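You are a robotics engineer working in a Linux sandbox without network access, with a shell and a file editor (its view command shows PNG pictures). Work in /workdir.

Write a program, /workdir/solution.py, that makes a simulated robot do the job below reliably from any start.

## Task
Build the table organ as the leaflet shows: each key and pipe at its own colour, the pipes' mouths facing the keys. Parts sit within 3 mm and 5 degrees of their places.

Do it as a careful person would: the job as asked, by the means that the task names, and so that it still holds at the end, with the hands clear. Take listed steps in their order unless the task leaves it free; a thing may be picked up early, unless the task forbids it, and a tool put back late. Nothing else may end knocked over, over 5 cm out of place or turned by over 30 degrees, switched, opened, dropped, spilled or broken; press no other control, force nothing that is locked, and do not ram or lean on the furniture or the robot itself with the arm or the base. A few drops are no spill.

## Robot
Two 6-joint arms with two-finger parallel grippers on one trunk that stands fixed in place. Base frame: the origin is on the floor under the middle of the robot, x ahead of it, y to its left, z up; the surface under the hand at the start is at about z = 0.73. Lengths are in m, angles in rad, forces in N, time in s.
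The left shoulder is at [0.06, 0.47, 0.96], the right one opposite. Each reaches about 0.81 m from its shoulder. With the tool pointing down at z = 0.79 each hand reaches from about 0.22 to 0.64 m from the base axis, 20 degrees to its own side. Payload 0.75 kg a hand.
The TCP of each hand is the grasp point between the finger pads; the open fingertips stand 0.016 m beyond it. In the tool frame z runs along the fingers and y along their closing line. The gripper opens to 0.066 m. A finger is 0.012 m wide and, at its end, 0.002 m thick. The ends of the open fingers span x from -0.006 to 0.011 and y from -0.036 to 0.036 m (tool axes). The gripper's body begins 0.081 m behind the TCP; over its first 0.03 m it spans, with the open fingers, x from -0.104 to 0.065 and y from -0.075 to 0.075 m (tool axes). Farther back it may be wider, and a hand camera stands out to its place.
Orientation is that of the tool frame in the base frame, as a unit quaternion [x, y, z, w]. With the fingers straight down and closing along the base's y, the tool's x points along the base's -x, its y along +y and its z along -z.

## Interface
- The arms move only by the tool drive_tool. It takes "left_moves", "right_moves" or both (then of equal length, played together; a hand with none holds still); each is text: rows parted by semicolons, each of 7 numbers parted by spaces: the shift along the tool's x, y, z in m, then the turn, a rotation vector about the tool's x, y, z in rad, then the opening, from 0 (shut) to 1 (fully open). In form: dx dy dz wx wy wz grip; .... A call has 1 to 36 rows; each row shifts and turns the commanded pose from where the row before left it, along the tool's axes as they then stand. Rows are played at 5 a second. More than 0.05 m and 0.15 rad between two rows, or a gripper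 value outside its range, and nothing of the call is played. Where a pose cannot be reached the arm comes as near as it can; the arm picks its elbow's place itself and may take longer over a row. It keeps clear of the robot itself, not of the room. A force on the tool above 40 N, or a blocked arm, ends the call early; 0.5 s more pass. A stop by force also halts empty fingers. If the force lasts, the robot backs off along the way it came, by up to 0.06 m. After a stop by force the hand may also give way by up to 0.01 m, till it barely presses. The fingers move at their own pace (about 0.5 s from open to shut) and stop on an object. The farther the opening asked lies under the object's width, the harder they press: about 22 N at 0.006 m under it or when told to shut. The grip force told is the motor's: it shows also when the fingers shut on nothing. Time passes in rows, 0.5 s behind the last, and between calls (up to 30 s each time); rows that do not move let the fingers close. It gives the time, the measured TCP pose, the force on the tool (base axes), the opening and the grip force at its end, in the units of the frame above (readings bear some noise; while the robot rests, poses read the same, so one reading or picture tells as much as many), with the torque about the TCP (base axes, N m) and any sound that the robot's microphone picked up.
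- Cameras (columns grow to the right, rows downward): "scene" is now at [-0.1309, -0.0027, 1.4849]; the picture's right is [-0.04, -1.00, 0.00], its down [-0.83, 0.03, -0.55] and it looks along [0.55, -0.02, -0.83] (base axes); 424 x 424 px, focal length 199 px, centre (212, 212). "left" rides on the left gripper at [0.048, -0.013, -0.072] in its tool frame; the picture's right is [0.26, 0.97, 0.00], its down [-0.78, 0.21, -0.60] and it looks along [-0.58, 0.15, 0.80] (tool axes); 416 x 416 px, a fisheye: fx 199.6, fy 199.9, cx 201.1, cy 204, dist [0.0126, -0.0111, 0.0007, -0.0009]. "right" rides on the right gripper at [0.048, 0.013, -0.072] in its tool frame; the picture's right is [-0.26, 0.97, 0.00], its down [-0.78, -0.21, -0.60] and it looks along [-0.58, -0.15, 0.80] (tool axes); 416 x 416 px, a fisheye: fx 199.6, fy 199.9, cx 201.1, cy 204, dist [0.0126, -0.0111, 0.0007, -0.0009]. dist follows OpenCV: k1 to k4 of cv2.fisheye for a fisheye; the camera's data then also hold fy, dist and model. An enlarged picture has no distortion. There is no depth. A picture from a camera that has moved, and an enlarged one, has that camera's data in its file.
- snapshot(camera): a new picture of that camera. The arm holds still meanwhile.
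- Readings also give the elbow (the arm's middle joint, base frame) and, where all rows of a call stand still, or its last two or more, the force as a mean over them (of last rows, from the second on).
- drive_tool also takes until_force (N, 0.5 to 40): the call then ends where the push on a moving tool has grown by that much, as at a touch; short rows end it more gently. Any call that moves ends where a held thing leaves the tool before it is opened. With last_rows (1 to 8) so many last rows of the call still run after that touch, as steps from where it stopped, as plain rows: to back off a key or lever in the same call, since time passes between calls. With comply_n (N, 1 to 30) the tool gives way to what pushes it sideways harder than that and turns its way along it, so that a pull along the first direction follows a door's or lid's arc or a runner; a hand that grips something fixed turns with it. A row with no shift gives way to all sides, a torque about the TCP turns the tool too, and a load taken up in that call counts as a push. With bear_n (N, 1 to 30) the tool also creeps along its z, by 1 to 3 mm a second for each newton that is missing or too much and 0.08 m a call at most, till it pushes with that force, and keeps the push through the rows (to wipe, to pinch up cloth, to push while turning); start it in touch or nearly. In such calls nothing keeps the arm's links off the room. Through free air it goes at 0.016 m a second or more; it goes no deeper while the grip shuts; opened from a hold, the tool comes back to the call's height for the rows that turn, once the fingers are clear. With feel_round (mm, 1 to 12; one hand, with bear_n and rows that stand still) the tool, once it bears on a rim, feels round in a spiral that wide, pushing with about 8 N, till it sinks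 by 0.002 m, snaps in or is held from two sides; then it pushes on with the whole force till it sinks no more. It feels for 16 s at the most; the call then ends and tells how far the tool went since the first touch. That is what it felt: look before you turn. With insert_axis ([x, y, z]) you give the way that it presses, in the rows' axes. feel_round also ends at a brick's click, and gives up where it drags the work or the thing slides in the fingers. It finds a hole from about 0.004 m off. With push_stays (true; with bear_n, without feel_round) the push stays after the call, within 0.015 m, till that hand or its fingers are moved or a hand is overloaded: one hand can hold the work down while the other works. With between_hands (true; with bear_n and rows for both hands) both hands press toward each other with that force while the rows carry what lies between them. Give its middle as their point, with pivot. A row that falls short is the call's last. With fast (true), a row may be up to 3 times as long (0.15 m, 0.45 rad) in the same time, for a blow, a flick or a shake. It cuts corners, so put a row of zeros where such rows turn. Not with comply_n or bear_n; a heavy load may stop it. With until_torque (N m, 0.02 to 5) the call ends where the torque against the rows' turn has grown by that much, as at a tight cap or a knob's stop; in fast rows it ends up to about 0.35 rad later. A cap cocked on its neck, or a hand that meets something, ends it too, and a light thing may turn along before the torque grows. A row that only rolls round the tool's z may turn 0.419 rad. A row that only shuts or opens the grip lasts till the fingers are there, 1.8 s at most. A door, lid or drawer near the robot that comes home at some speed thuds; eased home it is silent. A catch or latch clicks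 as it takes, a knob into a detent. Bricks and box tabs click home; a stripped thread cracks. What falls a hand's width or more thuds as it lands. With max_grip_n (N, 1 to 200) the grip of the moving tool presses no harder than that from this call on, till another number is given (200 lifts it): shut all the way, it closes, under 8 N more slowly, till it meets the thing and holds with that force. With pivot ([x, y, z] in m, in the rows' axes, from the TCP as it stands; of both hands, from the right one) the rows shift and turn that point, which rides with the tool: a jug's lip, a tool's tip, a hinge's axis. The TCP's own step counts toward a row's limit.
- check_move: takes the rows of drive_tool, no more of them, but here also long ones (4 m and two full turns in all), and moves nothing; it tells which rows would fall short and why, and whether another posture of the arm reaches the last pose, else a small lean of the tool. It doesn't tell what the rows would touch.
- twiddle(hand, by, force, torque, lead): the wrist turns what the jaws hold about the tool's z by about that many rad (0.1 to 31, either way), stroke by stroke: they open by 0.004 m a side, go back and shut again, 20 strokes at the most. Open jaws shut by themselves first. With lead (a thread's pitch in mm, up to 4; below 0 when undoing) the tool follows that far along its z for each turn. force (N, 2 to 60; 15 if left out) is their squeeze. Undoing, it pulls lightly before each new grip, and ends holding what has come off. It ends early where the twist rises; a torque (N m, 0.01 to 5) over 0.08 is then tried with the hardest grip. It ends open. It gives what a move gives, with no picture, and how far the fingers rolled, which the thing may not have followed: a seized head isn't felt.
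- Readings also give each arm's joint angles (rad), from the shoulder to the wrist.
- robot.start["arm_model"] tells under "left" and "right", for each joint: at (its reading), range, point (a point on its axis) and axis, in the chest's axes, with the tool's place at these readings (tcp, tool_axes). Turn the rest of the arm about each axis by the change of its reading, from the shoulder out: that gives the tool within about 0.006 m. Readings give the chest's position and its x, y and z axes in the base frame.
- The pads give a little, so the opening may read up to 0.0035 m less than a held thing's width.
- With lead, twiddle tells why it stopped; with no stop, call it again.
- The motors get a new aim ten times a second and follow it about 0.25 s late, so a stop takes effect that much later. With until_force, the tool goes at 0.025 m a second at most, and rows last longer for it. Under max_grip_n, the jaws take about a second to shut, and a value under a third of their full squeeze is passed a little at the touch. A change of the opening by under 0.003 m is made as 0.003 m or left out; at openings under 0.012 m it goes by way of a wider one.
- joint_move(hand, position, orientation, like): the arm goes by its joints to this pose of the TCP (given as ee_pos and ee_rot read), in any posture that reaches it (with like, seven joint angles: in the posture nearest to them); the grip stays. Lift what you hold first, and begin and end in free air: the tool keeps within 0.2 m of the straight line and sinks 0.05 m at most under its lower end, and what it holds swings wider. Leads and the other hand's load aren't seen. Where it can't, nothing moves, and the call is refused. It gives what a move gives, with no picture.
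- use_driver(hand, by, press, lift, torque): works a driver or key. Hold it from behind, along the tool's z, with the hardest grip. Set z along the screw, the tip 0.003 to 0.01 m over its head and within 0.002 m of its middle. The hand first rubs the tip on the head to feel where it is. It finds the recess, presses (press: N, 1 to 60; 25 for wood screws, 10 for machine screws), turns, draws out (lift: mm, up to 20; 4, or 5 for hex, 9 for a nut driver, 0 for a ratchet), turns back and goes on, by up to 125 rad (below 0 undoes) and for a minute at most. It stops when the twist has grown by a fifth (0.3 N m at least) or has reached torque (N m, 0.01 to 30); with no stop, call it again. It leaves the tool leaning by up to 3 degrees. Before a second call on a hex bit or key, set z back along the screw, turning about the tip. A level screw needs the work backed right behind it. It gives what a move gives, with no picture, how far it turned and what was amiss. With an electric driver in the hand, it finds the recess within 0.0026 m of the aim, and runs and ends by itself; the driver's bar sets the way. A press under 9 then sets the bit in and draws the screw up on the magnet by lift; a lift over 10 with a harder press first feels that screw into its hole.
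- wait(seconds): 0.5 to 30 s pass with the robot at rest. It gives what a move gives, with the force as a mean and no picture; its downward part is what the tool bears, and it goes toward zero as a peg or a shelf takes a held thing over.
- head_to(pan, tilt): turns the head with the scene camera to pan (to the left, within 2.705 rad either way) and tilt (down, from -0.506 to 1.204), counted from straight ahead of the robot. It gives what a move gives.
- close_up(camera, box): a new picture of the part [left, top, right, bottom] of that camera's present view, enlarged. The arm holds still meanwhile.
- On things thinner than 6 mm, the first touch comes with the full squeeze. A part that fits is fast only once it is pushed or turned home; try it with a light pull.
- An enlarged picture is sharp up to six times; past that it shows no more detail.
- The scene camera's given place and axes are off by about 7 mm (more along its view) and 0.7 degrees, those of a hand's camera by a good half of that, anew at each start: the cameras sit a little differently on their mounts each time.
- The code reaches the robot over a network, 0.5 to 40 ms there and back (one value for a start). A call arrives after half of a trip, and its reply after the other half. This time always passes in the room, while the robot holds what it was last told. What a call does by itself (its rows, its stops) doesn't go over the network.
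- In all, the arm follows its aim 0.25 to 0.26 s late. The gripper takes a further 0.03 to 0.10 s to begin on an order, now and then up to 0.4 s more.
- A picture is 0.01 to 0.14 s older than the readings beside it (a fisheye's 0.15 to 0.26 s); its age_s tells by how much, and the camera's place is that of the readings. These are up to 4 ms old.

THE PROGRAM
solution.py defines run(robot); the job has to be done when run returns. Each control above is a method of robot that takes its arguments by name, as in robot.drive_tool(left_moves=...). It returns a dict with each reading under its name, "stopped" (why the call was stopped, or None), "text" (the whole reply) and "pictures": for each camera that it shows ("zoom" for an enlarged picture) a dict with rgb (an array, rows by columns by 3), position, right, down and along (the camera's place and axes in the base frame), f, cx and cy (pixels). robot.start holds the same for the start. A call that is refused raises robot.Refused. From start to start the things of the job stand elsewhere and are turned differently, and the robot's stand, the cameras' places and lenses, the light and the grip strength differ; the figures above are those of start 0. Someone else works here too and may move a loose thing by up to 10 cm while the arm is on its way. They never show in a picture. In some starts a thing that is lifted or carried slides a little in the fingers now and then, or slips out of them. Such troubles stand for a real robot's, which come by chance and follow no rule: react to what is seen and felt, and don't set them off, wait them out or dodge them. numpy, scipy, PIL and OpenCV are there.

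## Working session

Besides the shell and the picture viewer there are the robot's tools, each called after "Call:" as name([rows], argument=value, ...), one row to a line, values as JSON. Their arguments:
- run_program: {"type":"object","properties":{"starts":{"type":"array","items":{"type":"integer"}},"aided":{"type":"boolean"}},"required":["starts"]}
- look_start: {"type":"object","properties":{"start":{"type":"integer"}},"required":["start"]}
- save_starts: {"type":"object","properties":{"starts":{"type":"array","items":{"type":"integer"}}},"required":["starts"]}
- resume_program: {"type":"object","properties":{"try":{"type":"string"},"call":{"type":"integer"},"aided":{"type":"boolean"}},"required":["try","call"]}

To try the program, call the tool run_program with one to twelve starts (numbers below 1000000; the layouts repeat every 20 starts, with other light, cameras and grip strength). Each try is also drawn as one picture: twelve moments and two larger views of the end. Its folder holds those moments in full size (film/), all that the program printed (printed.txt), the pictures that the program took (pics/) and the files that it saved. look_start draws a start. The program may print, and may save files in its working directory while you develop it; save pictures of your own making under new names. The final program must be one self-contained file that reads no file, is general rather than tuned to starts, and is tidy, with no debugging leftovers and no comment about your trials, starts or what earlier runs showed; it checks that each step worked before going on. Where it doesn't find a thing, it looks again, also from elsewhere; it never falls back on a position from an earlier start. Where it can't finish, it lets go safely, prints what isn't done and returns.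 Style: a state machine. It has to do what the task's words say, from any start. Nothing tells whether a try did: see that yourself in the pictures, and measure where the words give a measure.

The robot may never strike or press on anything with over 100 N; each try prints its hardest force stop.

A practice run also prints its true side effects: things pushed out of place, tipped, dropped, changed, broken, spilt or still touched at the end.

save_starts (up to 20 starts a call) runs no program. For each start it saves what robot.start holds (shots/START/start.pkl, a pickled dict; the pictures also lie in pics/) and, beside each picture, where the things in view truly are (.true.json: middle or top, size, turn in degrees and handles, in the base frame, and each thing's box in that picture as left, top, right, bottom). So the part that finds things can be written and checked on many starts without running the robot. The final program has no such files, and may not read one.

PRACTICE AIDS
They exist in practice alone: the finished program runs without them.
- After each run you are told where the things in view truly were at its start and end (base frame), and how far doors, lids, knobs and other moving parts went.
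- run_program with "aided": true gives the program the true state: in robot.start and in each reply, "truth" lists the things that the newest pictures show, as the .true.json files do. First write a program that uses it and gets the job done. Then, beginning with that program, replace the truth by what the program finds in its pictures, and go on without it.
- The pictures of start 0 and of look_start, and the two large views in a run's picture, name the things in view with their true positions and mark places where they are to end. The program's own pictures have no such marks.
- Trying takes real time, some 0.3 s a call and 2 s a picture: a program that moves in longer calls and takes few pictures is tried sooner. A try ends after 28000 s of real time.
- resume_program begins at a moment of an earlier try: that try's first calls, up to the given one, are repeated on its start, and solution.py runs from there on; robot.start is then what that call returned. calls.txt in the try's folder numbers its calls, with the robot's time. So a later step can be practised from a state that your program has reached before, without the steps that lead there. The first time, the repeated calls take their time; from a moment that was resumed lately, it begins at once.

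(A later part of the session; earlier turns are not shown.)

```bash
cd /workdir && cat parts/40_arm.py parts/50_scene.py
```

```text
# ---------------------------------------------------------------- moving an arm

READING_STEP = 2 * np.pi / 4096
FRICTION = np.array([1.5, 1.1, 2.0, 3.0, 6.0, 3.0]) * 1e-3
FRICTION_PER_LOAD = np.array([0, 1.7, 1.6, 0, 0, 0]) * 1e-3
SAG_PER_LOAD = np.array([0, 2.95, 1.8, 0, 5.0, 0]) * 1e-3
LONGEST_MOVE = np.array([0.7, 0.7, 0.7, 1.0, 0.9, 1.8])
STRAIGHT_WRIST = 0.15
SWEEP = np.array([0.65, 0.65, 0.5, 0.22, 0.25, 0.13])


class Trouble(Exception):
    """A step didn't work."""


def allowed(q, margin=0.0):
    return bool((q > LOWEST - margin).all() and (q < HIGHEST + margin).all())


def partway(a, b, t):
    """Joint angles between two others, kept off the straight wrist, where a pose doesn't tell the two rolls apart."""
    q = a + (b - a) * t
    q[4] = np.copysign(max(abs(q[4]), STRAIGHT_WRIST), q[4])
    return q


def gravity_load(side, q):
    """Rough torques (N m) that the arm's weight puts on its joints."""
    shoulder, (elbow, wrist, T) = shoulder_of(side), chain(side, q)
    across, forearm = Rz(SIDES[side] * q[0]) @ Y, (wrist - elbow) / FOREARM
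    roll = SIDES[side] * forearm
    pitch = Rotation.from_rotvec(q[3] * roll).apply(across)
    joints = ((shoulder, Z), (shoulder, across), (elbow, across), (wrist, roll), (wrist, pitch), (wrist, SIDES[side] * T[:3, 2]))
    weights = ((1, 10, (shoulder + elbow) / 2), (2, 8, (elbow + wrist) / 2), (5, 9, apply(T, (-0.02, 0, -0.12))))
    return np.array([sum(w * np.cross(axis, Z) @ (centre - point) for last, w, centre in weights if j <= last)
                     for j, (point, axis) in enumerate(joints)])


def limb_box(a, b):
    return Boxes([pose(Rotation.align_vectors([b - a], [Z])[0].as_matrix(), (a + b) / 2)],
                 [(0.85 * LIMB_RADIUS, 0.85 * LIMB_RADIUS, np.linalg.norm(b - a) / 2)])


def arm_boxes(side, q, opening):
    elbow, wrist, T = chain(side, q)
    return (HAND_BODY + finger_boxes(opening)).moved(T) + limb_box(shoulder_of(side), elbow) + limb_box(elbow, wrist)


def arm_room(side, q, points, obstacles, limit):
    """The clearance of the forearm and of points that ride with the tool, also from each other."""
    elbow, wrist, T = chain(side, q)
    bones, along = np.linspace(elbow, wrist, 11), (wrist - elbow) / FOREARM
    outer = apply(T, points[points[:, 2] > -0.146]) - elbow
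    aside = np.linalg.norm(outer - np.clip(outer @ along, 0, FOREARM - 0.04)[:, None] * along, axis=1)
    return min(obstacles.clearance(apply(T, points), limit), obstacles.clearance(bones, limit + LIMB_RADIUS) - LIMB_RADIUS,
               3 * (aside.min() - LIMB_RADIUS))


class Arm:
    """One arm. Its joint angles q are the readings plus the calibrated offsets."""

    def __init__(self, robot, side):
        self.robot, self.side = robot, side
        self.mount = CAMERA_MOUNTS[side]
        self.offset, self.trim = np.zeros(6), np.zeros((2, 6))
        self.read = self.command = np.array(robot.start[side + "_joint angles"])[JOINTS] + READING_STEP / 2
        self.opening = self.width = robot.start[side + "_gripper_width"]
        self.way, self.settled = np.zeros(6), True
        self.part = self.grasp = self.planned = None
        self.learnt_at = self.read

    @property
    def q(self):
        return self.read + self.offset

    @property
    def T(self):
        return tool_at(self.side, self.q)

    def boxes(self):
        return arm_boxes(self.side, self.q, self.width)

    def points(self):
        """Points of the hand and of what it holds, in the tool frame."""
        load = [apply(inv(self.grasp), self.part.surface)] if self.part else []
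        return np.vstack([HAND_POINTS, finger_points(self.width)] + load)

    def note(self, reply):
        self.read = np.array(reply[self.side + "_joint angles"])[JOINTS] + READING_STEP / 2
        self.width = reply[self.side + "_gripper_width"]
        if self.part:
            self.part.T = self.T @ inv(self.grasp)

    def nearby(self, T, like):
        return [q for q in postures(self.side, T) if np.abs(q - like).max() < 1.3 and allowed(q, RESERVE)]

    def solve(self, T, like=None):
        """The joint angles for T that are nearest to like, or to the present ones."""
        like = self.q if like is None else like
        found = self.nearby(T, like)
        if not found:
            raise Trouble(f"the {self.side} arm can't reach there")
        return min(found, key=lambda q: np.abs(q - like).sum())

    def aim(self, q, way):
        """The command that brings the joints to rest at q when each arrives in its direction way."""
        load = gravity_load(self.side, q)
        lead = way * (FRICTION + FRICTION_PER_LOAD * np.abs(load)) - SAG_PER_LOAD * load
        command = q - self.offset + lead + self.trim[(way > 0).astype(int), range(6)]
        return np.clip(command, LOWEST - 1.3 * RESERVE, HIGHEST + 1.3 * RESERVE)

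    def move(self, q, way=None, splits=4):
        """One move by the joints, toward q. If it is refused, it is made in halves, and a short one as a row."""
        before = self.q
        way = np.where(q > before, 1.0, -1.0) if way is None else way
        command = self.aim(q, way)
        T = tool_at(self.side, command)
        try:
            reply = self.robot.joint_move(hand=self.side, position=T[:3, 3].tolist(), like=np.insert(command, 2, 0).tolist(),
                                          orientation=Rotation.from_matrix(T[:3, :3]).as_quat().tolist())
        except self.robot.Refused as refusal:
            if np.abs(q - before).max() < 0.15:
                self.drive([command])
            elif splits:
                self.move(partway(before, q, 0.5), splits=splits - 1)
                self.move(q, way, splits - 1)
            else:
                raise Trouble(f"a move of the {self.side} arm was refused: {refusal}")
        else:
            self.arrive(reply, command)
        self.way = way
        if np.abs(q - self.q).max() > 0.08:
            raise Trouble(f"the {self.side} arm fell short")

    def arrive(self, reply, command):
        self.note(reply)
        self.command, self.settled = self.read if reply["stopped"] else command, False
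        if reply["stopped"]:
            raise Trouble(f"the {self.side} arm was stopped: {reply['stopped']}")

    def settle(self):
        if not self.settled:
            self.note(self.robot.wait(seconds=0.5))
            self.settled = True

    def step(self, q, way=None):
        """Moves to q and comes to rest. What a joint misses by is learnt for its next move in that direction."""
        before = self.q
        self.move(q, way)
        self.settle()
        learn = np.flatnonzero(self.way * (self.q - before) > (3e-3 if way is None else -1e-3))
        gain = 0.5 if np.abs(q - self.learnt_at).max() < 0.1 else 0.8
        self.trim[(self.way[learn] > 0).astype(int), learn] += gain * (q - self.q)[learn]
        self.trim, self.learnt_at = np.clip(self.trim, -0.02, 0.02), q

    def follow(self, path):
        for q in path:
            start = self.q
            count = max(1, int(np.ceil(np.abs((q - start) / LONGEST_MOVE).max())))
            for k in range(1, count):
                self.move(partway(start, q, k / count))
            self.move(q)

    def way_along(self, T, direction):
        """The direction in which each joint turns when the tool goes on from T in a direction."""
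        q = self.solve(T)
        return np.where(q > self.solve(shift(*-0.005 * direction) @ T, q), 1.0, -1.0)

    def approach(self, T, direction, way):
        """Comes to T with every joint arriving in its direction way, which makes small corrections exact."""
        q = self.solve(T)
        behind = way * (q - self.q)
        if (behind < np.where(way == self.way, -0.4e-3, 2e-3)).any():
            self.move(self.solve(shift(*-0.004 * direction) @ T, q) - 4e-3 * way)
        self.step(q, way)

    def drive(self, commands):
        """Plays rows through the given joint commands."""
        poses = [tool_at(self.side, self.command)]
        for T in (tool_at(self.side, c) for c in commands):
            last, count = poses[-1], int(max(np.array(apart(poses[-1], T)) / (0.04, 0.12))) + 1
            poses += [between(last, T, k / count) for k in range(1, count + 1)]
        grip = min(self.opening / FULL_OPENING, 1)
        rows = [" ".join(f"{v:.6f}" for v in (*to_twist(inv(A) @ B), grip)) for A, B in zip(poses, poses[1:])]
        self.arrive(self.robot.drive_tool(**{self.side + "_moves": "; ".join(rows)}), commands[-1])

    def glide(self, goal, pace=0.012, way=None):
        """A straight move of the tool to goal, by at most pace a row."""
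        start, q = self.T, self.q
        distance, angle = apart(start, goal)
        count = int(np.clip(np.ceil(max(distance / pace, angle / 0.08)), 1, 30))
        path = [q] + [q := self.solve(between(start, goal, k / count), q) for k in range(1, count + 1)]
        ways = [np.where(b > a, 1.0, -1.0) if way is None else way for a, b in zip(path, path[1:])]
        self.way = ways[-1]
        self.drive([self.aim(q, w) for q, w in zip(path, ways[:1] + ways)])

    def grip(self, opening):
        self.opening = min(opening, FULL_OPENING)
        self.drive([self.command] * 2)
# ---------------------------------------------------------------- what is where

HEAD_TILT = 0.9
DECK = Boxes.of(((-0.3, -0.7, 0.772), (0.176, 0.7, 0.835)))
DECK_SHADOW = 0.235
FIXTURES = Boxes.of(((-1, -2, 0), (2, 2, TABLE)), ((-0.2, -0.07, 0), (-0.06, 0.07, 1.38)), ((-0.22, -0.12, 1.38), (-0.03, 0.12, 1.6)),
                    ((-0.02, 0.39, 0), (0.13, 0.55, 0.96)), ((-0.02, -0.55, 0), (0.13, -0.39, 0.96)))
OVER_STAND = Boxes.of(((-0.105, -0.055, 0), (0.105, 0.055, 0.216)))
ON_TABLE = spread((4, 4, 0.5), (0.3, 0.3, 3))
IN_HAND = spread((1.5, 0.6, 1.5), (0.45, 2.5, 0.45))
SLIPPED = spread((7, 1, 7), (0.7, 12, 0.7))
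JUST_SEEN = spread(0.5, 0.1)
HAND_ERROR = spread(2.5, 0.6)
FIT_FLOOR = spread(0.12, 0.05)
ROUGHLY = spread((8, 8, 0.5), (0.3, 0.3, 8))
ASKEW = spread(7, 10)
WOODS = ("oak", "pine")
TWIN_DOUBT = 1.12


class Astray(Trouble):
    """The chest has to be found anew."""


def upright(cov, T):
    """A spread along the base's axes, expressed in the frame of a thing at T."""
    return carried(cov, pose(T[:3, :3]))


def grounded(view, thing, T):
    """If T is nearly a resting pose: that pose, on the camera's ray through the thing. A picture tells little about depth."""
    for rest in thing.rests + thing.falls:
        floor = T @ inv(rest.T)
        if tilt_of(floor) < 4 * DEG and abs(floor[2, 3] - TABLE) < 0.009:
            ray = apply(T, thing.surface.mean(0)) - view.T[:3, 3]
            return levelled(shift(*ray * (TABLE - floor[2, 3]) / ray[2]) @ floor, TABLE) @ rest.T
    return T


def likeliest(view, thing, groups):
    """The two poses of each group that agree best with a picture, the best first."""
    cover = DECK.moved(inv(view.T))
    scored = [sorted(((rough_score(view, thing.shape, inv(view.T) @ T, cover), T) for T in group), key=lambda g: -g[0]) for group in groups]
    return [T for score, T in sorted((g for group in scored for g in group[:2]), key=lambda g: -g[0]) if score > 0.12]


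def guesses(view, rests, level, ignore):
    """For each patch of a thing's paint in the picture, the resting poses that put the thing there."""
    for rest in rests:
        mark = apply(rest.T, rest.mark)
        for pixels in view.blobs(rest.paint, ignore[rest.paint in WOODS], 15 if rest.paint == "oak" else 1):
            points = view.on_level(pixels[::1 + len(pixels) // 600], level + mark[2])[:, :2]
            middle, (sizes, axes) = points.mean(0), np.linalg.eigh(np.cov(points.T))
            if not 0.5 < np.sqrt(12 * sizes[1]) / rest.length < 1.6 or np.linalg.norm(middle) > 1.1:
                continue
            if rest.axis is None:
                toward = view.T[:2, 3] - middle
                yaws = np.arctan2(toward[0], -toward[1]) + np.arange(-60, 61, 15) * DEG
            else:
                axis = rest.T[:3, :3] @ rest.axis
                yaws = np.arctan2(axes[1, 1], axes[0, 1]) - np.arctan2(axis[1], axis[0]) + np.array([0, np.pi])
            slips = [(-back, 0) for back in ((0, 4, 8, 12) if points[:, 0].min() < DECK_SHADOW else (0,))]
            if rest.paint == "oak":
                yaws, slips = yaws[0] + np.arange(-15, 16, 5) * DEG, list(product(range(-16, 33, 8), range(-20, 21, 10)))
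            yield [flat(*middle + np.array(slip) * MM, level, yaw) @ shift(*-mark[:2]) @ rest.T for yaw in yaws for slip in slips]


class Scene:
    """The robot's picture of the table, and the cameras that keep it true."""

    def __init__(self, robot):
        self.robot = robot
        self.arms = [Arm(robot, side) for side in SIDES]
        self.chest, self.stand, self.parts = make_chest(), make_stand(), make_parts()
        self.clutter = Boxes.of(((0.25, -0.7, TABLE), (0.9, 0.7, 0.96)))
        self.white = {name: white_of(picture["rgb"]) for name, picture in robot.start["pictures"].items()}
        self.head, self.head_error, self.calibrated = None, np.eye(4), False

    def fit_mount(self, arm, pictures):
        """Finds how a hand's camera sits from the fingers' silhouette, which is what is dark in all its pictures."""
        light = np.max([picture["rgb"] for picture in pictures], 0) / self.white[arm.side]
        view, T = View({**pictures[0], "rgb": np.interp(light, (0.42, 1), (0.22, 1))}, 1), inv(CAMERA_MOUNTS[arm.side])
        fit = locate(view, finger_outline(arm.width), T, carried(spread((2.3, 2.3, 5), 0.25), T), Boxes(), tries=4)
        if fit.share > 0.7:
            arm.mount = inv(fit.T)

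    def fit_offsets(self, sights, head_sight=None):
        """Fits the joints' offsets, the head camera's error and the chest's pose to views of the chest."""
        start = levelled(self.chest.T, TABLE + CHEST_HEIGHT * MM)
        prior = np.r_[np.tile((0.014, 0.018, 0.018, 0.035, 0.035, 0.035), 2), 0.005, 0.005, 0.008, [0.007] * 3, 0.03, 0.03, 0.05]

        def misfit(camera, chest, seen, cov):
            return np.linalg.solve(np.linalg.cholesky(cov + FIT_FLOOR), to_twist(inv(camera @ seen) @ chest))

        def residuals(x):
            chest, out = start @ flat(x[18], x[19], 0, x[20]), [x / prior]
            for arm, q, seen, cov in sights:
                camera = tool_at(arm.side, q + x[:12].reshape(2, 6)[self.arms.index(arm)]) @ arm.mount
                out.append(misfit(camera, chest, seen, cov + carried(spread(1.1, 0.3), seen)))
            if head_sight:
                out.append(misfit(head_sight[0] @ from_twist(x[12:18]), chest, *head_sight[1:]))
            return np.concatenate(out)

        x = np.zeros(21)
        for loss in ("linear", "soft_l1"):
            x = least_squares(residuals, x, x_scale=prior, loss=loss, f_scale=2.5, ftol=1e-4).x
        for arm, offset in zip(self.arms, x[:12].reshape(2, 6)):
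            arm.offset = offset
        if head_sight:
            self.head_error, self.calibrated = from_twist(x[12:18]), True
            self.chest.T = start @ flat(x[18], x[19], 0, x[20])

    def other(self, arm):
        return self.arms[arm is self.arms[0]]

    def solids(self, *but):
        """The boxes of all known things, both arms and the robot's deck."""
        return sum((t.boxes() for t in [self.chest, self.stand] + self.parts + self.arms if t not in but), DECK)

    def obstacles(self, *but):
        """Also the clutter, and the room over the stand while a pipe hasn't been found."""
        unseen = self.stand.T is not None and any(p.kind == "pipe" and p.T is None and not p.handled for p in self.parts)
        return FIXTURES + self.clutter + self.solids(*but) + (OVER_STAND.moved(self.stand.T) if unseen else Boxes())

    def put(self, thing, T):
        """Records a pose. What is seated on the chest goes with it."""
        thing.T = T
        for part in self.riders(thing):
            part.T = None if T is None else T @ part.seat

    def hand_view(self, arm):
        arm.settle()
        view = View(self.robot.snapshot(camera=arm.side)["pictures"][arm.side], self.white[arm.side])
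        view.T, view.cov = arm.T @ arm.mount, HAND_ERROR
        return view

    def aim_head(self):
        self.robot.head_to(pan=0.0, tilt=HEAD_TILT)
        self.robot.wait(seconds=0.5)
        self.head = View(self.robot.snapshot(camera="scene")["pictures"]["scene"], self.white["scene"])

    def head_picture(self, box):
        for arm in self.arms:
            arm.settle()
        return self.robot.close_up(camera="scene", box=[int(v) for v in box])["pictures"]["zoom"]

    def from_head(self, picture):
        view = View(picture, self.white["scene"])
        view.T, view.cov = view.read @ self.head_error, spread(1.5, 0.15) if self.calibrated else view.cov
        return view

    def head_view(self, points):
        """An enlarged picture of the head camera that shows the points."""
        uv = self.head.project(apply(inv(self.head.read @ self.head_error), points))
        size = int(np.clip(np.ptp(uv, axis=0).max() + 10, 70, 300))
        corner = np.clip((uv.min(0) + uv.max(0) - size) / 2, 0, self.head.image.shape[0] - size).astype(int)
        return self.from_head(self.head_picture([*corner, *corner + size]))

    def sight_chest(self, *more):
        """A view of the head camera that shows the chest and some more points, and the chest's fit in it."""
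        view = self.head_view(np.vstack([apply(self.chest.T, self.chest.surface), *more]))
        fit = self.measure(view, self.chest, ON_TABLE)
        if not fit:
            raise Astray("the chest isn't where it was")
        return view, fit

    def overview(self):
        """The whole table in three enlarged pictures side by side."""
        size = min(int(0.64 * self.head.focal[0]), self.head.image.shape[1] // 3)
        left, top = np.round(self.head.centre - (1.5 * size, 0.48 * size))
        tiles = [self.head_picture([left + k * size, top, left + (k + 1) * size, top + size]) for k in range(3)]
        return self.from_head({**tiles[0], "rgb": np.hstack([tile["rgb"] for tile in tiles])})

    def riders(self, thing):
        return [part for part in self.parts if part.seat is not None and thing is self.chest]

    def shape_of(self, thing):
        """The chest is seen with what is seated on it, and the pipe rack adds to its edges."""
        shape = thing.shape
        for part in self.riders(thing):
            shape = shape.joined(part.shape, part.seat, part.name == "pipe rack")
        return shape

    def cover(self, view, thing):
        """What else may hide a thing from a camera, in that camera's frame."""
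        cover = self.solids(thing, *self.riders(thing)).moved(inv(view.T))
        return cover.only(cover.distances(np.zeros(3)) > 0.014)

    def measure(self, view, thing, cov, T=None, least=0.5, in_hand=False):
        """Fits a thing that is expected at T (else where it was last seen). The fit's pose is in the base frame."""
        seen_at = inv(view.T) @ (thing.T if T is None else T)
        cov = cov if in_hand else cov + carried(view.cov, seen_at)
        fit = locate(view, self.shape_of(thing), seen_at, cov, self.cover(view, thing))
        fit.T = view.T @ fit.T
        return fit if fit.share >= least and fit.found >= 20 else None

    def identify(self, view, thing, cov, in_hand=False):
        """Takes an unsure thing to be turned as that twin which a view favours. Gives the turn."""
        turns = [np.eye(4)] + thing.twins
        if not thing.unsure or not thing.twins:
            return turns[0]
        fits = [self.measure(view, thing, carried(cov, turn), thing.T @ turn, in_hand=in_hand) for turn in turns]
        turn = turns[np.argmax([fit.score * (1 if k else TWIN_DOUBT) if fit else 0 for k, fit in enumerate(fits)])]
        thing.T = thing.T @ turn
        for arm in self.arms:
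            if arm.part is thing:
                arm.grasp = inv(turn) @ arm.grasp
        return turn

    def showing(self, view, thing):
        """How many points of a thing's outline a camera should see."""
        line = Outline(view, self.shape_of(thing), inv(view.T) @ thing.T, self.cover(view, thing))
        return (line.inner != line.outer).sum()

    def in_sight(self, view, thing):
        return self.showing(view, thing) > 35

    def in_holes(self, view, thing):
        """For each hole of the stand over which a pipe's band shows, the poses of that pipe in it."""
        rest = thing.rests[0]
        for hole in apply(self.stand.T, STAND_HOLES) if rest.axis is None and self.stand.T is not None else ():
            poses = (flat(*hole, yaw) for yaw in np.arange(0, 360, 15) * DEG)
            yield [T for T in poses if (view.T[:3, 3] - hole) @ T[:3, 1] < 0 and view.shows(rest.paint, apply(T, rest.mark), 0.012)]

    def find(self, view, thing, fallen=False):
        """Searches a whole picture for a thing as it is laid out on the table, or else as it may have fallen."""
        robot = view.behind(DECK.grown(0.003) + self.arms[0].boxes() + self.arms[1].boxes())
        ignore = robot, robot | view.behind(sum((p.boxes() for p in self.parts if p.kind != "key"), Boxes()).grown(0.002))
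        ways = [(self.in_holes(view, thing), ROUGHLY), (guesses(view, thing.rests, TABLE, ignore), ROUGHLY)]
        if fallen:
            ways += [(guesses(view, thing.falls, TABLE, ignore), ROUGHLY + spread(1, 2))]
            ways += [([[self.chest.T @ home for home in thing.homes]] if self.chest.T is not None else [], ASKEW)]
            ways += [(guesses(view, thing.rests + thing.falls, TABLE + level * MM, ignore), ASKEW) for level in (10, 40, CHEST_HEIGHT + 8)]
        best = None
        for groups, cov in ways:
            for T in likeliest(view, thing, groups)[:4]:
                fit = self.measure(view, thing, upright(cov, T), T)
                if fit and (best is None or fit.share > best.share + 0.03):
                    best = fit
                if best and best.share > (0.88 if fallen else 0.75):
                    return best
        return best

    def loose(self):
        """The things that stand by themselves, in the order in which they hide each other."""
        parts = [p for p in self.parts if p.seat is None and all(arm.part is not p for arm in self.arms)]
        return [self.chest] + sorted(parts, key=lambda p: p.kind == "pipe" and p.surface[:, 2].max()) + [self.stand]

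    def missing(self):
        return [thing for thing in self.loose() if thing.T is None]

    def check(self, view):
        """Forgets the poses of loose things that the view shows to be gone."""
        for thing in self.loose():
            if thing.T is not None and self.in_sight(view, thing):
                fit = self.measure(view, thing, upright(ON_TABLE, thing.T))
                self.put(thing, grounded(view, thing, fit.T) if fit else None)

    def search(self, view):
        """Looks for the things whose poses aren't known: twice, as one that is found helps to find the next."""
        for thing in self.missing():
            fit = self.find(view, thing)
            if fit and fit.share > 0.75:
                self.discover(view, thing, fit)
        for thing in self.missing():
            fit = self.find(view, thing, fallen=thing.handled)
            if fit:
                self.discover(view, thing, fit)

    def discover(self, view, thing, fit):
        self.put(thing, grounded(view, thing, fit.T))
        thing.unsure = thing.handled

    def mark_clutter(self, view):
        """Whatever else shows at the back of the table (the leaflet, say) counts as a tall obstacle."""
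        light = view.tones[..., 2]
        marked = (cv2.morphologyEx(light, cv2.MORPH_BLACKHAT, np.ones((7, 7))) > 0.13) | (np.abs(view.tones[..., 0]) > 0.25)
        marked &= ~view.behind(self.solids().grown(0.012))
        feet = view.on_level(np.argwhere(marked)[:, ::-1], TABLE)
        feet = feet[(feet[:, 0] > 0.5) & (feet[:, 0] < 0.85) & (np.abs(feet[:, 1]) < 0.6)]
        self.clutter = Boxes()
        for y in np.arange(-0.6, 0.6, 0.03):
            xs = np.sort(feet[(feet[:, 1] >= y) & (feet[:, 1] < y + 0.03), 0])
            if len(xs) > 12:
                self.clutter += Boxes.of(*[((xs[4] + back, y, TABLE), (xs[4] + 0.15, y + 0.03, TABLE + top))
                                           for back, top in ((0, 0.08), (0.015, 0.16), (0.03, 0.26))])
```

```bash
cd /workdir && cat mock.py f6.py f2.py; cat dev/debug.py dev/todo.py; cat ed.py; cat v.sh
```

```text
# kinematic stand-in for the robot: python mock.py [-v] [slip=p] [move=p] layout[:seed]...
exec(open('f2.py').read().split("if __name__")[0])
import io,contextlib,traceback
FRICTION=FRICTION*0; FRICTION_PER_LOAD=FRICTION*0; SAG_PER_LOAD=FRICTION*0; READING_STEP=0
OPT=dict(slip=0.,move=0.,lean=.1,jam=.05)
class Mock:
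    class Refused(Exception): pass
    def __init__(s,n,seed):
        s.rng=np.random.default_rng(seed*100+n); w=world(n); s.W=w.scene; s.start=w.robot.start; s.calls=0; s.hits={}; s.events=[]
        s.q={a:np.array(s.start[a+'_joint angles'])[JOINTS] for a in SIDES}; s.w={a:.066 for a in SIDES}; s.held={a:None for a in SIDES}
        s.T={t.name:t for t in [s.W.chest,s.W.stand]+s.W.parts}; s.moved=False; s.order=[]
        for p in s.W.parts:
            while p.T is None: s.scatter(p,np.array([.4,-.35]),.1,True)
    def ev(s,t): s.events.append(t); print('   ## %d %s'%(s.calls,t))
    def reply(s,stopped=None):
        s.calls+=1; r={'stopped':stopped,'text':''}
        for a in SIDES: r[a+'_joint angles']=np.insert(s.q[a],2,0); r[a+'_gripper_width']=s.w[a]
        return r
    def others(s,*but): return sum((t.boxes() for t in s.T.values() if t not in but),DECK)
    def scatter(s,p,xy,sd,rest=False):
        for k in range(3000):
            r=p.rests[0] if rest or p.kind!='pipe' and s.rng.random()<.35 else p.falls[s.rng.integers(len(p.falls))]
            yaw=yaw_of(p.T)+s.rng.normal(0,.3+k/300) if p.T is not None and p.kind=='bridge' else s.rng.uniform(-4,4)
            T=flat(*xy+s.rng.normal(0,sd*(1+k/100),2),TABLE,yaw)@r.T@shift(*-p.surface.mean(0)*(r.axis is Z)); P=apply(T,p.surface)
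            if P[:,0].min()>.25 and P[:,0].max()<.72 and np.abs(P[:,1]).max()<.55 and s.others(p).clearance(P)>.002 and p.shape.boxes.moved(T).clearance(apply(s.W.chest.T,s.W.chest.surface))>0: p.T=T; return
    def setq(s,a,q):
        s.q[a]=q; T=tool_at(a,q); h=s.held[a]; o='left' if a=='right' else 'right'
        if h and h[0].name=='chest':
            c=h[0]; hd=apply(h[1],FINGERTIP); st=(apply(T,FINGERTIP)-apply(c.T,hd))*[1,1,0]; s.W.put(c,trailed(c.T,hd,st))
        elif h: h[0].T=T@inv(h[1])
        mine=[h[0]] if h else []; pts=np.vstack([HAND_POINTS,finger_points(s.w[a])])
        for t in s.T.values():
            if t in mine or t.T is None: continue
            d=min(t.boxes().clearance(apply(T,pts),.01),t.boxes().clearance(np.linspace(*chain(a,q)[:2],11),.06)-LIMB_RADIUS)
            if t.name=='chest' and s.w[a]<.0185 and not h and abs(s.w[a]-.0176)<.001: d+=.012
            if h and h[0].name!='chest' and t.name not in('chest','pipe stand','pipe rack'): d=min(d,t.boxes().clearance(apply(h[0].T,h[0].surface),.01))
            if d<-.002: s.hit(a,t.name,d)
        d=arm_room(a,q,pts,arm_boxes(o,s.q[o],s.w[o])+FIXTURES+DECK,.01)
        if d<-.002: s.hit(a,'robot',d)
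    def hit(s,a,n,d):
        k=(a,n,s.calls//10)
        if k not in s.hits: s.ev('HIT %s %s %.0f'%(a,n,d*1e3))
        s.hits[k]=d
    def slip(s,a):
        h=s.held[a]
        if h and h[0].name!='chest' and not all(s.held.values()) and h[0].T[2,3]>.77 and s.rng.random()<OPT['slip'] and sum('slip' in e for e in s.events)<3:
            s.held[a]=None; s.w[a]=0.; s.scatter(h[0],apply(h[0].T,h[0].surface).mean(0)[:2],.025); s.ev('slip '+h[0].name); return 'left the tool'
    def joint_move(s,hand,position,orientation,like):
        a,b=s.q[hand],np.array(like)[JOINTS]
        if not s.moved and s.rng.random()<OPT['move'] and np.abs(a-b).max()>.3:
            c=[t for t in s.T.values() if getattr(t,'seat',None) is None and getattr(t,'kind','')!='pipe' and t is not s.W.stand and not any(h and h[0] is t for h in s.held.values()) and not s.W.riders(t)]
            for k in range(200 if c else 0):
                t=c[s.rng.integers(len(c))]; T=shift(*s.rng.uniform(-.07,.07,2))@t.T@flat(0,0,0,s.rng.normal(0,.2)); P=apply(T,t.surface)
                if P[:,0].min()>.25 and P[:,0].max()<.74 and (s.others(t)+sum((arm_boxes(x,s.q[x],.066) for x in SIDES),arm_boxes(hand,b,.066))).clearance(P)>.012: t.T=T; s.moved=True; s.ev('moved '+t.name); break
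        for t in np.linspace(0,1,int(np.abs(b-a).max()/.08)+2)[1:]: s.setq(hand,a+t*(b-a))
        return s.reply(s.slip(hand))
    def drive_tool(s,**k):
        (a,txt),=k.items(); a=a[:-6]; T=tool_at(a,s.q[a]); rows=[np.array(r.split(),float) for r in txt.split(';')]
        if len(rows)>36 or any(np.linalg.norm(r[:3])>.05 or np.linalg.norm(r[3:6])>.15 for r in rows): raise s.Refused('rows')
        for r in rows:
            T=T@from_twist(r[:6]); qs=postures(a,T)
            if np.abs(r[:6]).max()>1e-5: s.setq(a,min(qs,key=lambda q:np.abs(q-s.q[a]).sum()))
            s.fingers(a,r[6]*FULL_OPENING)
        return s.reply(s.slip(a) if len(rows)>2 else None)
    def fingers(s,a,w):
        T=tool_at(a,s.q[a]); h=s.held[a]
        if h and w>s.w[a]:
            s.held[a]=None; s.w[a]=w; p=h[0]
            if p.name=='chest' or any(x and x[0] is p for x in s.held.values()): return
            D=inv(s.W.chest.T)@p.T; H=p.home_near(D); m=apply(D,p.feet)-apply(H,p.feet)
            if np.abs(m[:,:2]).max()<.0025 and m[:,2].max()<.009 and apart(D,H)[1]<.2:
                p.seat=H@pose(Rx(2.2*DEG)) if p.kind=='pipe' and s.rng.random()<OPT['lean'] else H; p.T=s.W.chest.T@p.seat; s.order.append(s.W.parts.index(p)); return
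            for r in p.rests*(p.kind!='pipe')+p.falls:
                F=p.T@inv(r.T)
                if tilt_of(F)<30*DEG and apply(p.T,p.surface)[:,2].min()<TABLE+.006: p.T=levelled(F,TABLE)@r.T; return
            s.scatter(p,p.T[:2,3],.02); s.ev('let fall '+p.name)
        elif not h:
            if w<s.w[a]-1e-4 and w<.005:
                pad=apply(T,FINGERTIP-Z*.003)
                for t in s.W.parts+[s.W.chest]:
                    i=t.boxes().distances(pad).argmin()
                    if t.boxes().distances(pad)[i]<.004:
                        g=inv(t.T)@T
                        if t.name=='chest': s.w[a]=.0104
                        else:
                            g=t.squared(g); t.seat=None; ax=np.abs(g[:3,1]).argmax(); s.w[a]=(.0145 if t.kind=='key' and ax==2 else 2*t.shape.boxes.half[0][ax])-.001; t.T=T@inv(g)
                        s.held[a]=(t,g); return
            s.w[a]=w
    def wait(s,seconds): return s.reply()
    def head_to(s,**k): return s.reply()
def _hand(sc,arm):
    arm.settle(); sc.robot.calls+=1; v=copy(sc.lens[arm.side]); v.T=arm.T@arm.mount; v.cov=HAND_ERROR; return v
def _aim(sc):
    sc.lens={k:View(p,sc.white[k]) for k,p in sc.robot.start['pictures'].items()}; v=sc.head=copy(sc.lens['scene'])
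    v.T=v.read=pose(np.array([[0,-1,0],[-np.sin(.9),0,-np.cos(.9)],[np.cos(.9),0,-np.sin(.9)]]).T,v.T[:3,3]); v.focal=v.focal*3.3; v.centre=np.array([636.,300.]); v.image=np.zeros((600,1272,1),'u1'); v.cov=spread(1.5,.15)
def _measure(sc,view,thing,cov,T=None,least=.5,in_hand=False):
    R=sc.robot; T=thing.T if T is None else T; true=R.T[thing.name].T; seen=inv(view.T)@T; cov=cov if in_hand else cov+carried(view.cov,seen)
    if getattr(thing,'kind','')=='bridge': true=min((true,true@pose(Rz(np.pi))),key=lambda A:apart(A,T)[1])
    share=.95; cover=sc.cover(view,thing); shape=sc.shape_of(thing); best=min([np.eye(4)]+thing.twins,key=lambda w:apart(true@w,T)[1])
    if not np.allclose(best,np.eye(4)): true=true@best; share=.75
    line=Outline(view,shape,inv(view.T)@true,cover); n=(line.inner!=line.outer).sum(); xi=to_twist(inv(T)@true); S=np.linalg.inv(cov+spread(1,.4))
    if n<21 or xi@S@xi>30: return None
    J=edge_jacobian(view,line,inv(view.T)@true)*np.sqrt(line.weight)[:,None]
    return Fit(true@from_twist(R.rng.normal(0,[.00015]*3+[.0005]*3)),J.T@J,true,np.linalg.inv(cov+1e-14*np.eye(6)),int(n*share),n)
def _find(sc,view,thing,fallen=False):
    T=sc.robot.T[thing.name].T
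    if tilt_of(T)>.5 and not fallen: return None
    if tilt_of(T)>.5 and thing.twins and sc.robot.rng.random()<.4:
        ok=[T@w for w in thing.twins if abs((T@w)[2,2]-T[2,2])<.1]; T=ok[sc.robot.rng.integers(len(ok))]
    f=_measure(sc,view,thing,ROUGHLY,T)
    if f: f.share=.9
    return f
def _offsets(sc,sights,head=None):
    if head: sc.calibrated=True; sc.chest.T=sc.robot.W.chest.T.copy()
def _count(sc,*a): sc.robot.calls+=1; return sc.head
Scene.hand_view=_hand; Scene.aim_head=_aim; Scene.head_view=_count; Scene.overview=_count; Scene.measure=_measure; Scene.find=_find; Scene.fit_offsets=_offsets; Scene.fit_mount=lambda *a:None
def _clutter(sc,v): sc.clutter=Boxes.of(((.78,-.6,TABLE),(.9,.6,1.)))
Scene.mark_clutter=_clutter
def _wrap(cls,name,after):
    old=getattr(cls,name)
    def new(*a,**k):
        r=old(*a,**k); after(r,*a,**k); return r
    setattr(cls,name,new)
def _desc(h): g=h.grasp.T; return '%s tip%s z%s q%s gap%.0f cost%.2f'%(h.arm.side,(apply(g,FINGERTIP)*1e3).round(0),g[:3,2].round(1),h.qs[0].round(1),h.gap*1e3,h.cost)
_wrap(Planner,'first_hold',lambda h,s,p:print('[%d] %s:'%(s.scene.robot.calls,p.name),_desc(h)))
_wrap(Planner,'next_holds',lambda hs,s,a:(print('  next',' | '.join(_desc(h) for h in hs)),s.scene.robot.events.append('swap') if len(hs)==2 else 0))
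_wrap(Planner,'pull',lambda r,s:r and s.scene.robot.ev('pull %s'%((r[1].T-r[0].T)[:2,3]*1e3).round(0)))
_wrap(Worker,'set_down',lambda r,w,a,k:w.robot.ev('aside'))
_wrap(Job,'count',lambda r,j,t:isinstance(t,(Trouble,str)) or traceback.print_exc(file=sys.stdout))
def trial(n,seed,verbose):
    R=Mock(n,seed); t=time.time(); buf=io.StringIO()
    with contextlib.redirect_stdout(buf):
        try: J=Job(R); J.run()
        except Exception: traceback.print_exc(file=sys.stdout)
    txt=buf.getvalue(); open('tmp/mock_%d_%d.txt'%(n,seed),'w').write(txt)
    bad=[p.name for p in R.W.parts if p.seat is None or not in_place(p,p.seat)]; E=R.events
    from collections import Counter
    print('%d:%d'%(n,seed),'OK' if not bad else 'FAIL %s'%bad[:3],'calls',R.calls,'%.0fs'%(time.time()-t),'swaps',E.count('swap'),'aside',E.count('aside'),[e for e in E if e not in('swap','aside')][:8],
          dict(Counter(l[9:60] for l in txt.splitlines() if l.startswith('Setback') and not any(w in l for w in('left the tool',"pipe doesn't sit")))),'TRACEBACK'*('Traceback' in txt),flush=True)
    if verbose: print(txt)
    return R,J
if __name__=='__main__':
    for a in sys.argv[1:]:
        if '=' in a: OPT[a.split('=')[0]]=float(a.split('=')[1])
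        elif a!='-v': trial(int(a.split(':')[0]),int((a+':0').split(':')[1]),'-v' in sys.argv)
exec(open('f2.py').read().split("if __name__")[0])
w=world(int(sys.argv[1])); sc=w.scene; p=sc.parts[int(sys.argv[2])]; pl=w.planner
for q in sc.parts[:int(sys.argv[2])]: q.T=sc.chest.T@q.homes[0]; q.seat=q.homes[0]
A=[h for h in pl.picks(p) if not h.grasp.leans]; B=pl.places(p,sc.arms,p.square)
print(len(A),len(B),[sum(h.arm is a for h in A) for a in sc.arms],[sum(h.arm is a for h in B) for a in sc.arms])
pairs=sorted(((a.cost+b.cost,a,b) for a in A for b in B if a.arm is not b.arm),key=lambda p:p[0]); n=0;t=time.time()
d=lambda h:'%s %s %s'%((apply(h.grasp.T,FINGERTIP)*1e3).round(0),h.grasp.T[:3,2].round(1),h.grasp.T[:3,0].round(1))
for i,(c,a,b) in enumerate(pairs):
    rel=inv(a.grasp.T)@b.grasp.T; closed=HAND_BODY.grown(.012)+finger_boxes(a.grasp.width+SWAP_GAP); pts=np.vstack([finger_points(b.grasp.width+SWAP_GAP),HAND_POINTS])
    room=min(closed.clearance(apply(T,pts),.03) for T in (rel,backed(rel,.03),shift(z=.03)@rel))
    if room>.014:
        m=[pl.swap(p,a.arm,a.grasp,b.arm,b.grasp) for _ in range(3)]; n+=1
        if n<12: print(i,'%.2f room %.0f body %.0f'%(c,room*1e3,HAND_BODY.clearance(apply(rel,HAND_POINTS),.1)*1e3),d(a),d(b),[x and round(x[0].cost,1) for x in m])
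        else: break
print(len(pairs),time.time()-t)
exec(open('lib.py').read())
class FR:
    def __init__(s,n): s.start=pickle.load(open(f'shots/{n}/start.pkl','rb'))
def world(s):
    w=Worker(FR(s)); sc=w.scene; t={}
    for f in glob.glob(f'shots/{s}/pics/*.true.json'):
        d=json.load(open(f)); d=d if isinstance(d,list) else d.get('things',d)
        for x in d: t[x['name']]=x
    W=truthposes(t.values()); P=sc.parts; sc.chest.T=levelled(W['organ wind chest'],.796); P[8].T=levelled(W['black key rail'],.73); P[9].T=levelled(W['pipe rack board'],.73)
    for i,c in enumerate(COLOURS): P[i].T=levelled(W[c+' organ key'],.73) if c+' organ key' in W else None
    a,b=W['orange lipped organ pipe'][:3,3],W['yellow lipped organ pipe'][:3,3]; d=b-a; sc.stand.T=flat(*((a+b)/2)[:2],0.73,np.arctan2(d[1],d[0]))@shift(y=-0.0355)
    for c,(x,y) in dict(orange=(-87,37),green=(-29,37),red=(29,37),yellow=(87,37),purple=(-87,-37),teal=(-29,-37),pink=(29,-37),blue=(87,-37)).items():
        n=c+' lipped organ pipe'; P[10+COLOURS.index(c)].T=flat(*apply(sc.stand.T,[x*MM,y*MM,.006]),yaw_of(W[n]) if n in W else yaw_of(sc.stand.T))
    sc.clutter=Boxes()
    for a in sc.arms: a.read=posture_for(a.side,[pose(DOWN,np.array(PARKING)*(1,-SIDES[a.side],1))])[1][0]
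    return w
if __name__=='__main__':
  for s in map(int,sys.argv[1:]):
    w=world(s); sc=w.scene; row=[]; t0=time.time(); worst=0
    for p in sc.parts:
        if p.T is None: row.append('?'); continue
        A=w.planner.picks(p); B=w.planner.places(p,sc.arms,p.square); c=('p' if not A else '')+('X' if not B else '')
        if not c:
            h=w.planner.first_hold(p); c='L' if h.grasp.leans else '.' if any(b.arm is h.arm and b.grasp is h.grasp.square for b in B) else 'h'; worst=max(worst,B[0].cost,A[0].cost)
        row.append(c); p.T=sc.chest.T@p.homes[0]; p.seat=p.homes[0]
    print('%2d'%s,sc.chest.T[:2,3].round(2),'%4d'%(yaw_of(sc.chest.T)/DEG),''.join(row[:8]),''.join(row[8:10]),''.join(row[10:]),'stand',sc.stand.T[:2,3].round(2),int(yaw_of(sc.stand.T)/DEG),'worst %.1f %.0fs'%(worst,time.time()-t0),flush=True)


# ======== development only
import pickle, time, traceback, os
np.set_printoptions(suppress=True,linewidth=220,precision=2)
DBG={'n':0,'moves':[],'truth':{},'fits':[],'calls':0,'t':0,'pic':0}
def _tw(t):
    n=t['name']; w=n.split(); T=flat(*t['centre'],t['yaw']*DEG)
    if 'chest' in n: return 'chest',T@shift(z=.027),t['tilt']
    if 'rail' in n: return 'key rail',T@shift(z=-.0185),t['tilt']
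    if 'rack' in n: return 'pipe rack',T@shift(z=-.02),t['tilt']
    if w[-1]=='key': return w[0]+' key',T@shift(z=-.008),t['tilt']
    if w[-1]=='pipe' and w[0] in COLOURS: return w[0]+' pipe',T@shift(0,.0015,-PIPE_HEIGHTS[COLOURS.index(w[0])]/2e3),t['tilt']
    return n,T,t['tilt']
class Spy:
    def __init__(s,r): s.r=r; s.start=r.start; s.Refused=r.Refused
    def __getattr__(s,n):
        def f(**k):
            DBG['calls']+=1
            try: r=getattr(s.r,n)(**k)
            except s.Refused as e: print('  REFUSED',DBG['calls'],n,str(e)[:200]); DBG['calls']-=1; raise
            DBG['t']=r.get('t',DBG['t']); DBG['reply']=r
            if r.get('pictures'): DBG['pic']=DBG['calls']
            if r.get('stopped'): print('  STOPPED',DBG['calls'],n,r['stopped'])
            if n in('joint_move','drive_tool') and any(w in r['text'].lower() for w in('thud','short','click','heard')): print('  TEXT',DBG['calls'],r['text'][:260].replace('\n',' '))
            if 'truth' in r: DBG['truth']={a:(b,c) for a,b,c in map(_tw,r['truth'])}
            return r
        return f
def _wrap(cls,name,after):
    old=getattr(cls,name)
    def new(*a,**k):
        r=old(*a,**k); after(r,*a,**k); return r
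    setattr(cls,name,new)
_old_note=Arm.note
def _note(s,reply):
    b=s.read; r=_old_note(s,reply); DBG['moves'].append((s.side,s.command.copy(),b,s.read.copy(),s.part is not None,DBG['calls'],reply[s.side+'_contact_force'])); return r
Arm.note=_note
_old_locate=locate
def locate(view,shape,T,cov,cover,tries=2):
    f=_old_locate(view,shape,T,cov,cover,tries); DBG['last']=(T,cov,cover,f.T.copy(),f.share,f.found); return f
def _measured(r,scene,view,thing,*a,**k):
    T,cov,cover,Tf,share,found=DBG['last']
    DBG['fits'].append(dict(pic=DBG['pic'],name=thing.name,T0=T,cov=cov,cover=(cover.T.astype('f4'),cover.half.astype('f4')),T=Tf,share=share,found=found,cam=view.T,ok=r is not None,truth=DBG['truth'].get(thing.name),white=scene.white))
    if r is None and DBG.get('loud') and found>=20 and share>.3: print('   nofit',DBG['pic'],thing.name,'%.2f'%share,found)
_wrap(Scene,'measure',_measured)
def _sighted(D,w,arm):
    p=arm.part; home=min(p.homes,key=lambda H:apart(H,D)[1]); m=(apply(D,p.feet)-apply(home,p.feet))*1e3; F=DBG['fits'][-4:]; tr=''
    if p.name in DBG['truth'] and 'chest' in DBG['truth']: tr='true %s'%((inv(DBG['truth']['chest'][0])@DBG['truth'][p.name][0]@inv(home))[:3,3]*0+(apply(inv(DBG['truth']['chest'][0])@DBG['truth'][p.name][0],p.feet.mean(0))-apply(home,p.feet.mean(0)))*1e3).round(0)
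    print('   %d'%DBG['pic'],m[0].round(1),m[1].round(1),'rot',(to_twist(inv(home)@D)[3:]/DEG).round(1),' '.join('%.2f'%f['share'] for f in F),tr)
_wrap(Worker,'sight_over_chest',_sighted)
def _desc(h): 
    g=h.grasp.T; return '%s tip%s z%s x%s q%s gap%.0f cost%.2f'%(h.arm.side,(apply(g,FINGERTIP)*1e3).round(0),g[:3,2].round(1),g[:3,0].round(1),h.qs[0].round(1),h.gap*1e3,h.cost)
_wrap(Planner,'first_hold',lambda h,s,p:print('[%d %.0fs] %s:'%(DBG['calls'],DBG['t'],p.name),_desc(h)))
_wrap(Planner,'next_holds',lambda hs,s,a:print('  next [%d]'%DBG['calls'],' | '.join(_desc(h) for h in hs)))
_wrap(Planner,'pull',lambda r,s:r and print('pull [%d]'%DBG['calls'],_desc(r[0]),(r[1].T-r[0].T)[:2,3]*1e3))
_wrap(Planner,'aside_hold',lambda h,s,p,k:print('aside [%d]'%DBG['calls'],p.name,_desc(h)))
_wrap(Worker,'set_down',lambda r,w,a,k:print('  set down [%d]'%DBG['calls'],a.T[:3,3]*1e3))
_wrap(Worker,'close_on',lambda r,w,h,p,*a:print('  closed [%d] w%.1f'%(DBG['calls'],h.arm.width*1e3),'off',(to_twist(inv(h.grasp.T)@r)/np.r_[[MM]*3,[DEG]*3]).round(1)))
_wrap(Worker,'calibrate',lambda r,w:print('calibrated [%d]'%DBG['calls'],[(a.offset*1e3).round(0) for a in w.scene.arms],[(to_twist(inv(CAMERA_MOUNTS[a.side])@a.mount)*1e3).round(1) for a in w.scene.arms],(to_twist(w.scene.head_error)*1e3).round(1),w.scene.chest.T[:2,3]*1e3,round(yaw_of(w.scene.chest.T)/DEG,1)))
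def _verified(r,job):
    p=job.part; H=p.home_near(p.seat); print('  SEATED [%d]'%DBG['calls'],p.name,(to_twist(inv(H)@p.seat)/np.r_[[MM]*3,[DEG]*3]).round(1),'%.2f'%DBG['fits'][-1]['share'])
def _found(D,w,view,p):
    F=DBG['fits'][-2:]
    print('   onchest %d'%DBG['pic'],p.name,None if D is None else (to_twist(inv(p.home_near(D))@D)/np.r_[[MM]*3,[DEG]*3]).round(1),' '.join('%.2f/%d'%(f['share'],f['found']) for f in F),'' if D is not None and in_place(p,D) else 'BAD')
_wrap(Worker,'find_on_chest',_found)
_wrap(Job,'survey',lambda r,j:print('survey [%d] missing'%DBG['calls'],[t.name for t in j.scene.missing()],'chest',j.scene.chest.T[:2,3]*1e3,'%.1f'%(yaw_of(j.scene.chest.T)/DEG)))
_wrap(Job,'look_around',lambda r,j:print('looked [%d] missing'%DBG['calls'],[t.name for t in j.scene.missing()]))
def _skip(r,j,robot):
    for i,p in enumerate(j.scene.parts):
        if i not in TODO: j.setbacks[p]=MOST_SETBACKS
_wrap(Job,'__init__',_skip)
_wrap(Job,'count',lambda r,j,t:isinstance(t,(Trouble,str)) or traceback.print_exc(file=__import__('sys').stdout))
_wrap(Scene,'identify',lambda r,sc,v,t,*a,**k:np.allclose(r,np.eye(4)) or print('  TWIN',DBG['pic'],t.name,(to_twist(r)[3:]/DEG).round(0),['%.2f/%d'%(f['share'],f['found']) for f in DBG['fits'][-4:]]))
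_wrap(Scene,'discover',lambda r,sc,v,t,f:t.handled and print('  found',DBG['pic'],t.name,(t.T[:3,3]*1e3).round(0),(Rotation.from_matrix(t.T[:3,:3]).as_euler('ZXY')/DEG).round(0),'%.2f'%f.share))
TODO=range(18); MOST_SETBACKS=5
QUIET=True
_old_run=run
def run(robot):
    import sys,io
    t=time.time(); out=sys.stdout; DBG['loud']=1; sys.stdout=open('full.txt','w',buffering=1)
    try: _old_run(Spy(robot))
    except Exception: traceback.print_exc(file=__import__('sys').stdout)
    pickle.dump({k:DBG[k] for k in('moves','fits')},open('log.pkl','wb')); print('real %.0fs cpu %.0fs'%(time.time()-t,time.process_time()))
    sys.stdout.close(); sys.stdout=out; txt=open('full.txt').read().splitlines()
    print('\n'.join([l[:150] for l in txt[:-3] if l.startswith(('Setback','Traceback'))][:12]+[l[:200] for l in txt[-3:]]))
TODO=range(18)
def sub(f,a,b,n=1):
    s=open('/workdir/parts/'+f).read(); assert s.count(a)>=1,(f,a); assert n==0 or s.count(a)==n,(f,a,s.count(a)); open('/workdir/parts/'+f,'w').write(s.replace(a,b))
def span(f,a,b,new):
    s=open('/workdir/parts/'+f).read(); i=s.index(a); j=s.index(b,i+1) if b else len(s); open('/workdir/parts/'+f,'w').write(s[:i]+new+s[j:])
#!/bin/bash
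# v.sh RUN_startS-or-RUN: compact log
d=$(ls -d /workdir/runs/$(printf %03d $1)_start${2:-*} | head -1)
cat $d/full.txt | sed -e 's/\[ */[/g; s/ *\]/]/g; s/\. / /g; s/\.\]/]/g; s/  */ /g; s/-0 /0 /g; s/-0\]/0]/g' | cut -c1-${W:-170}
```

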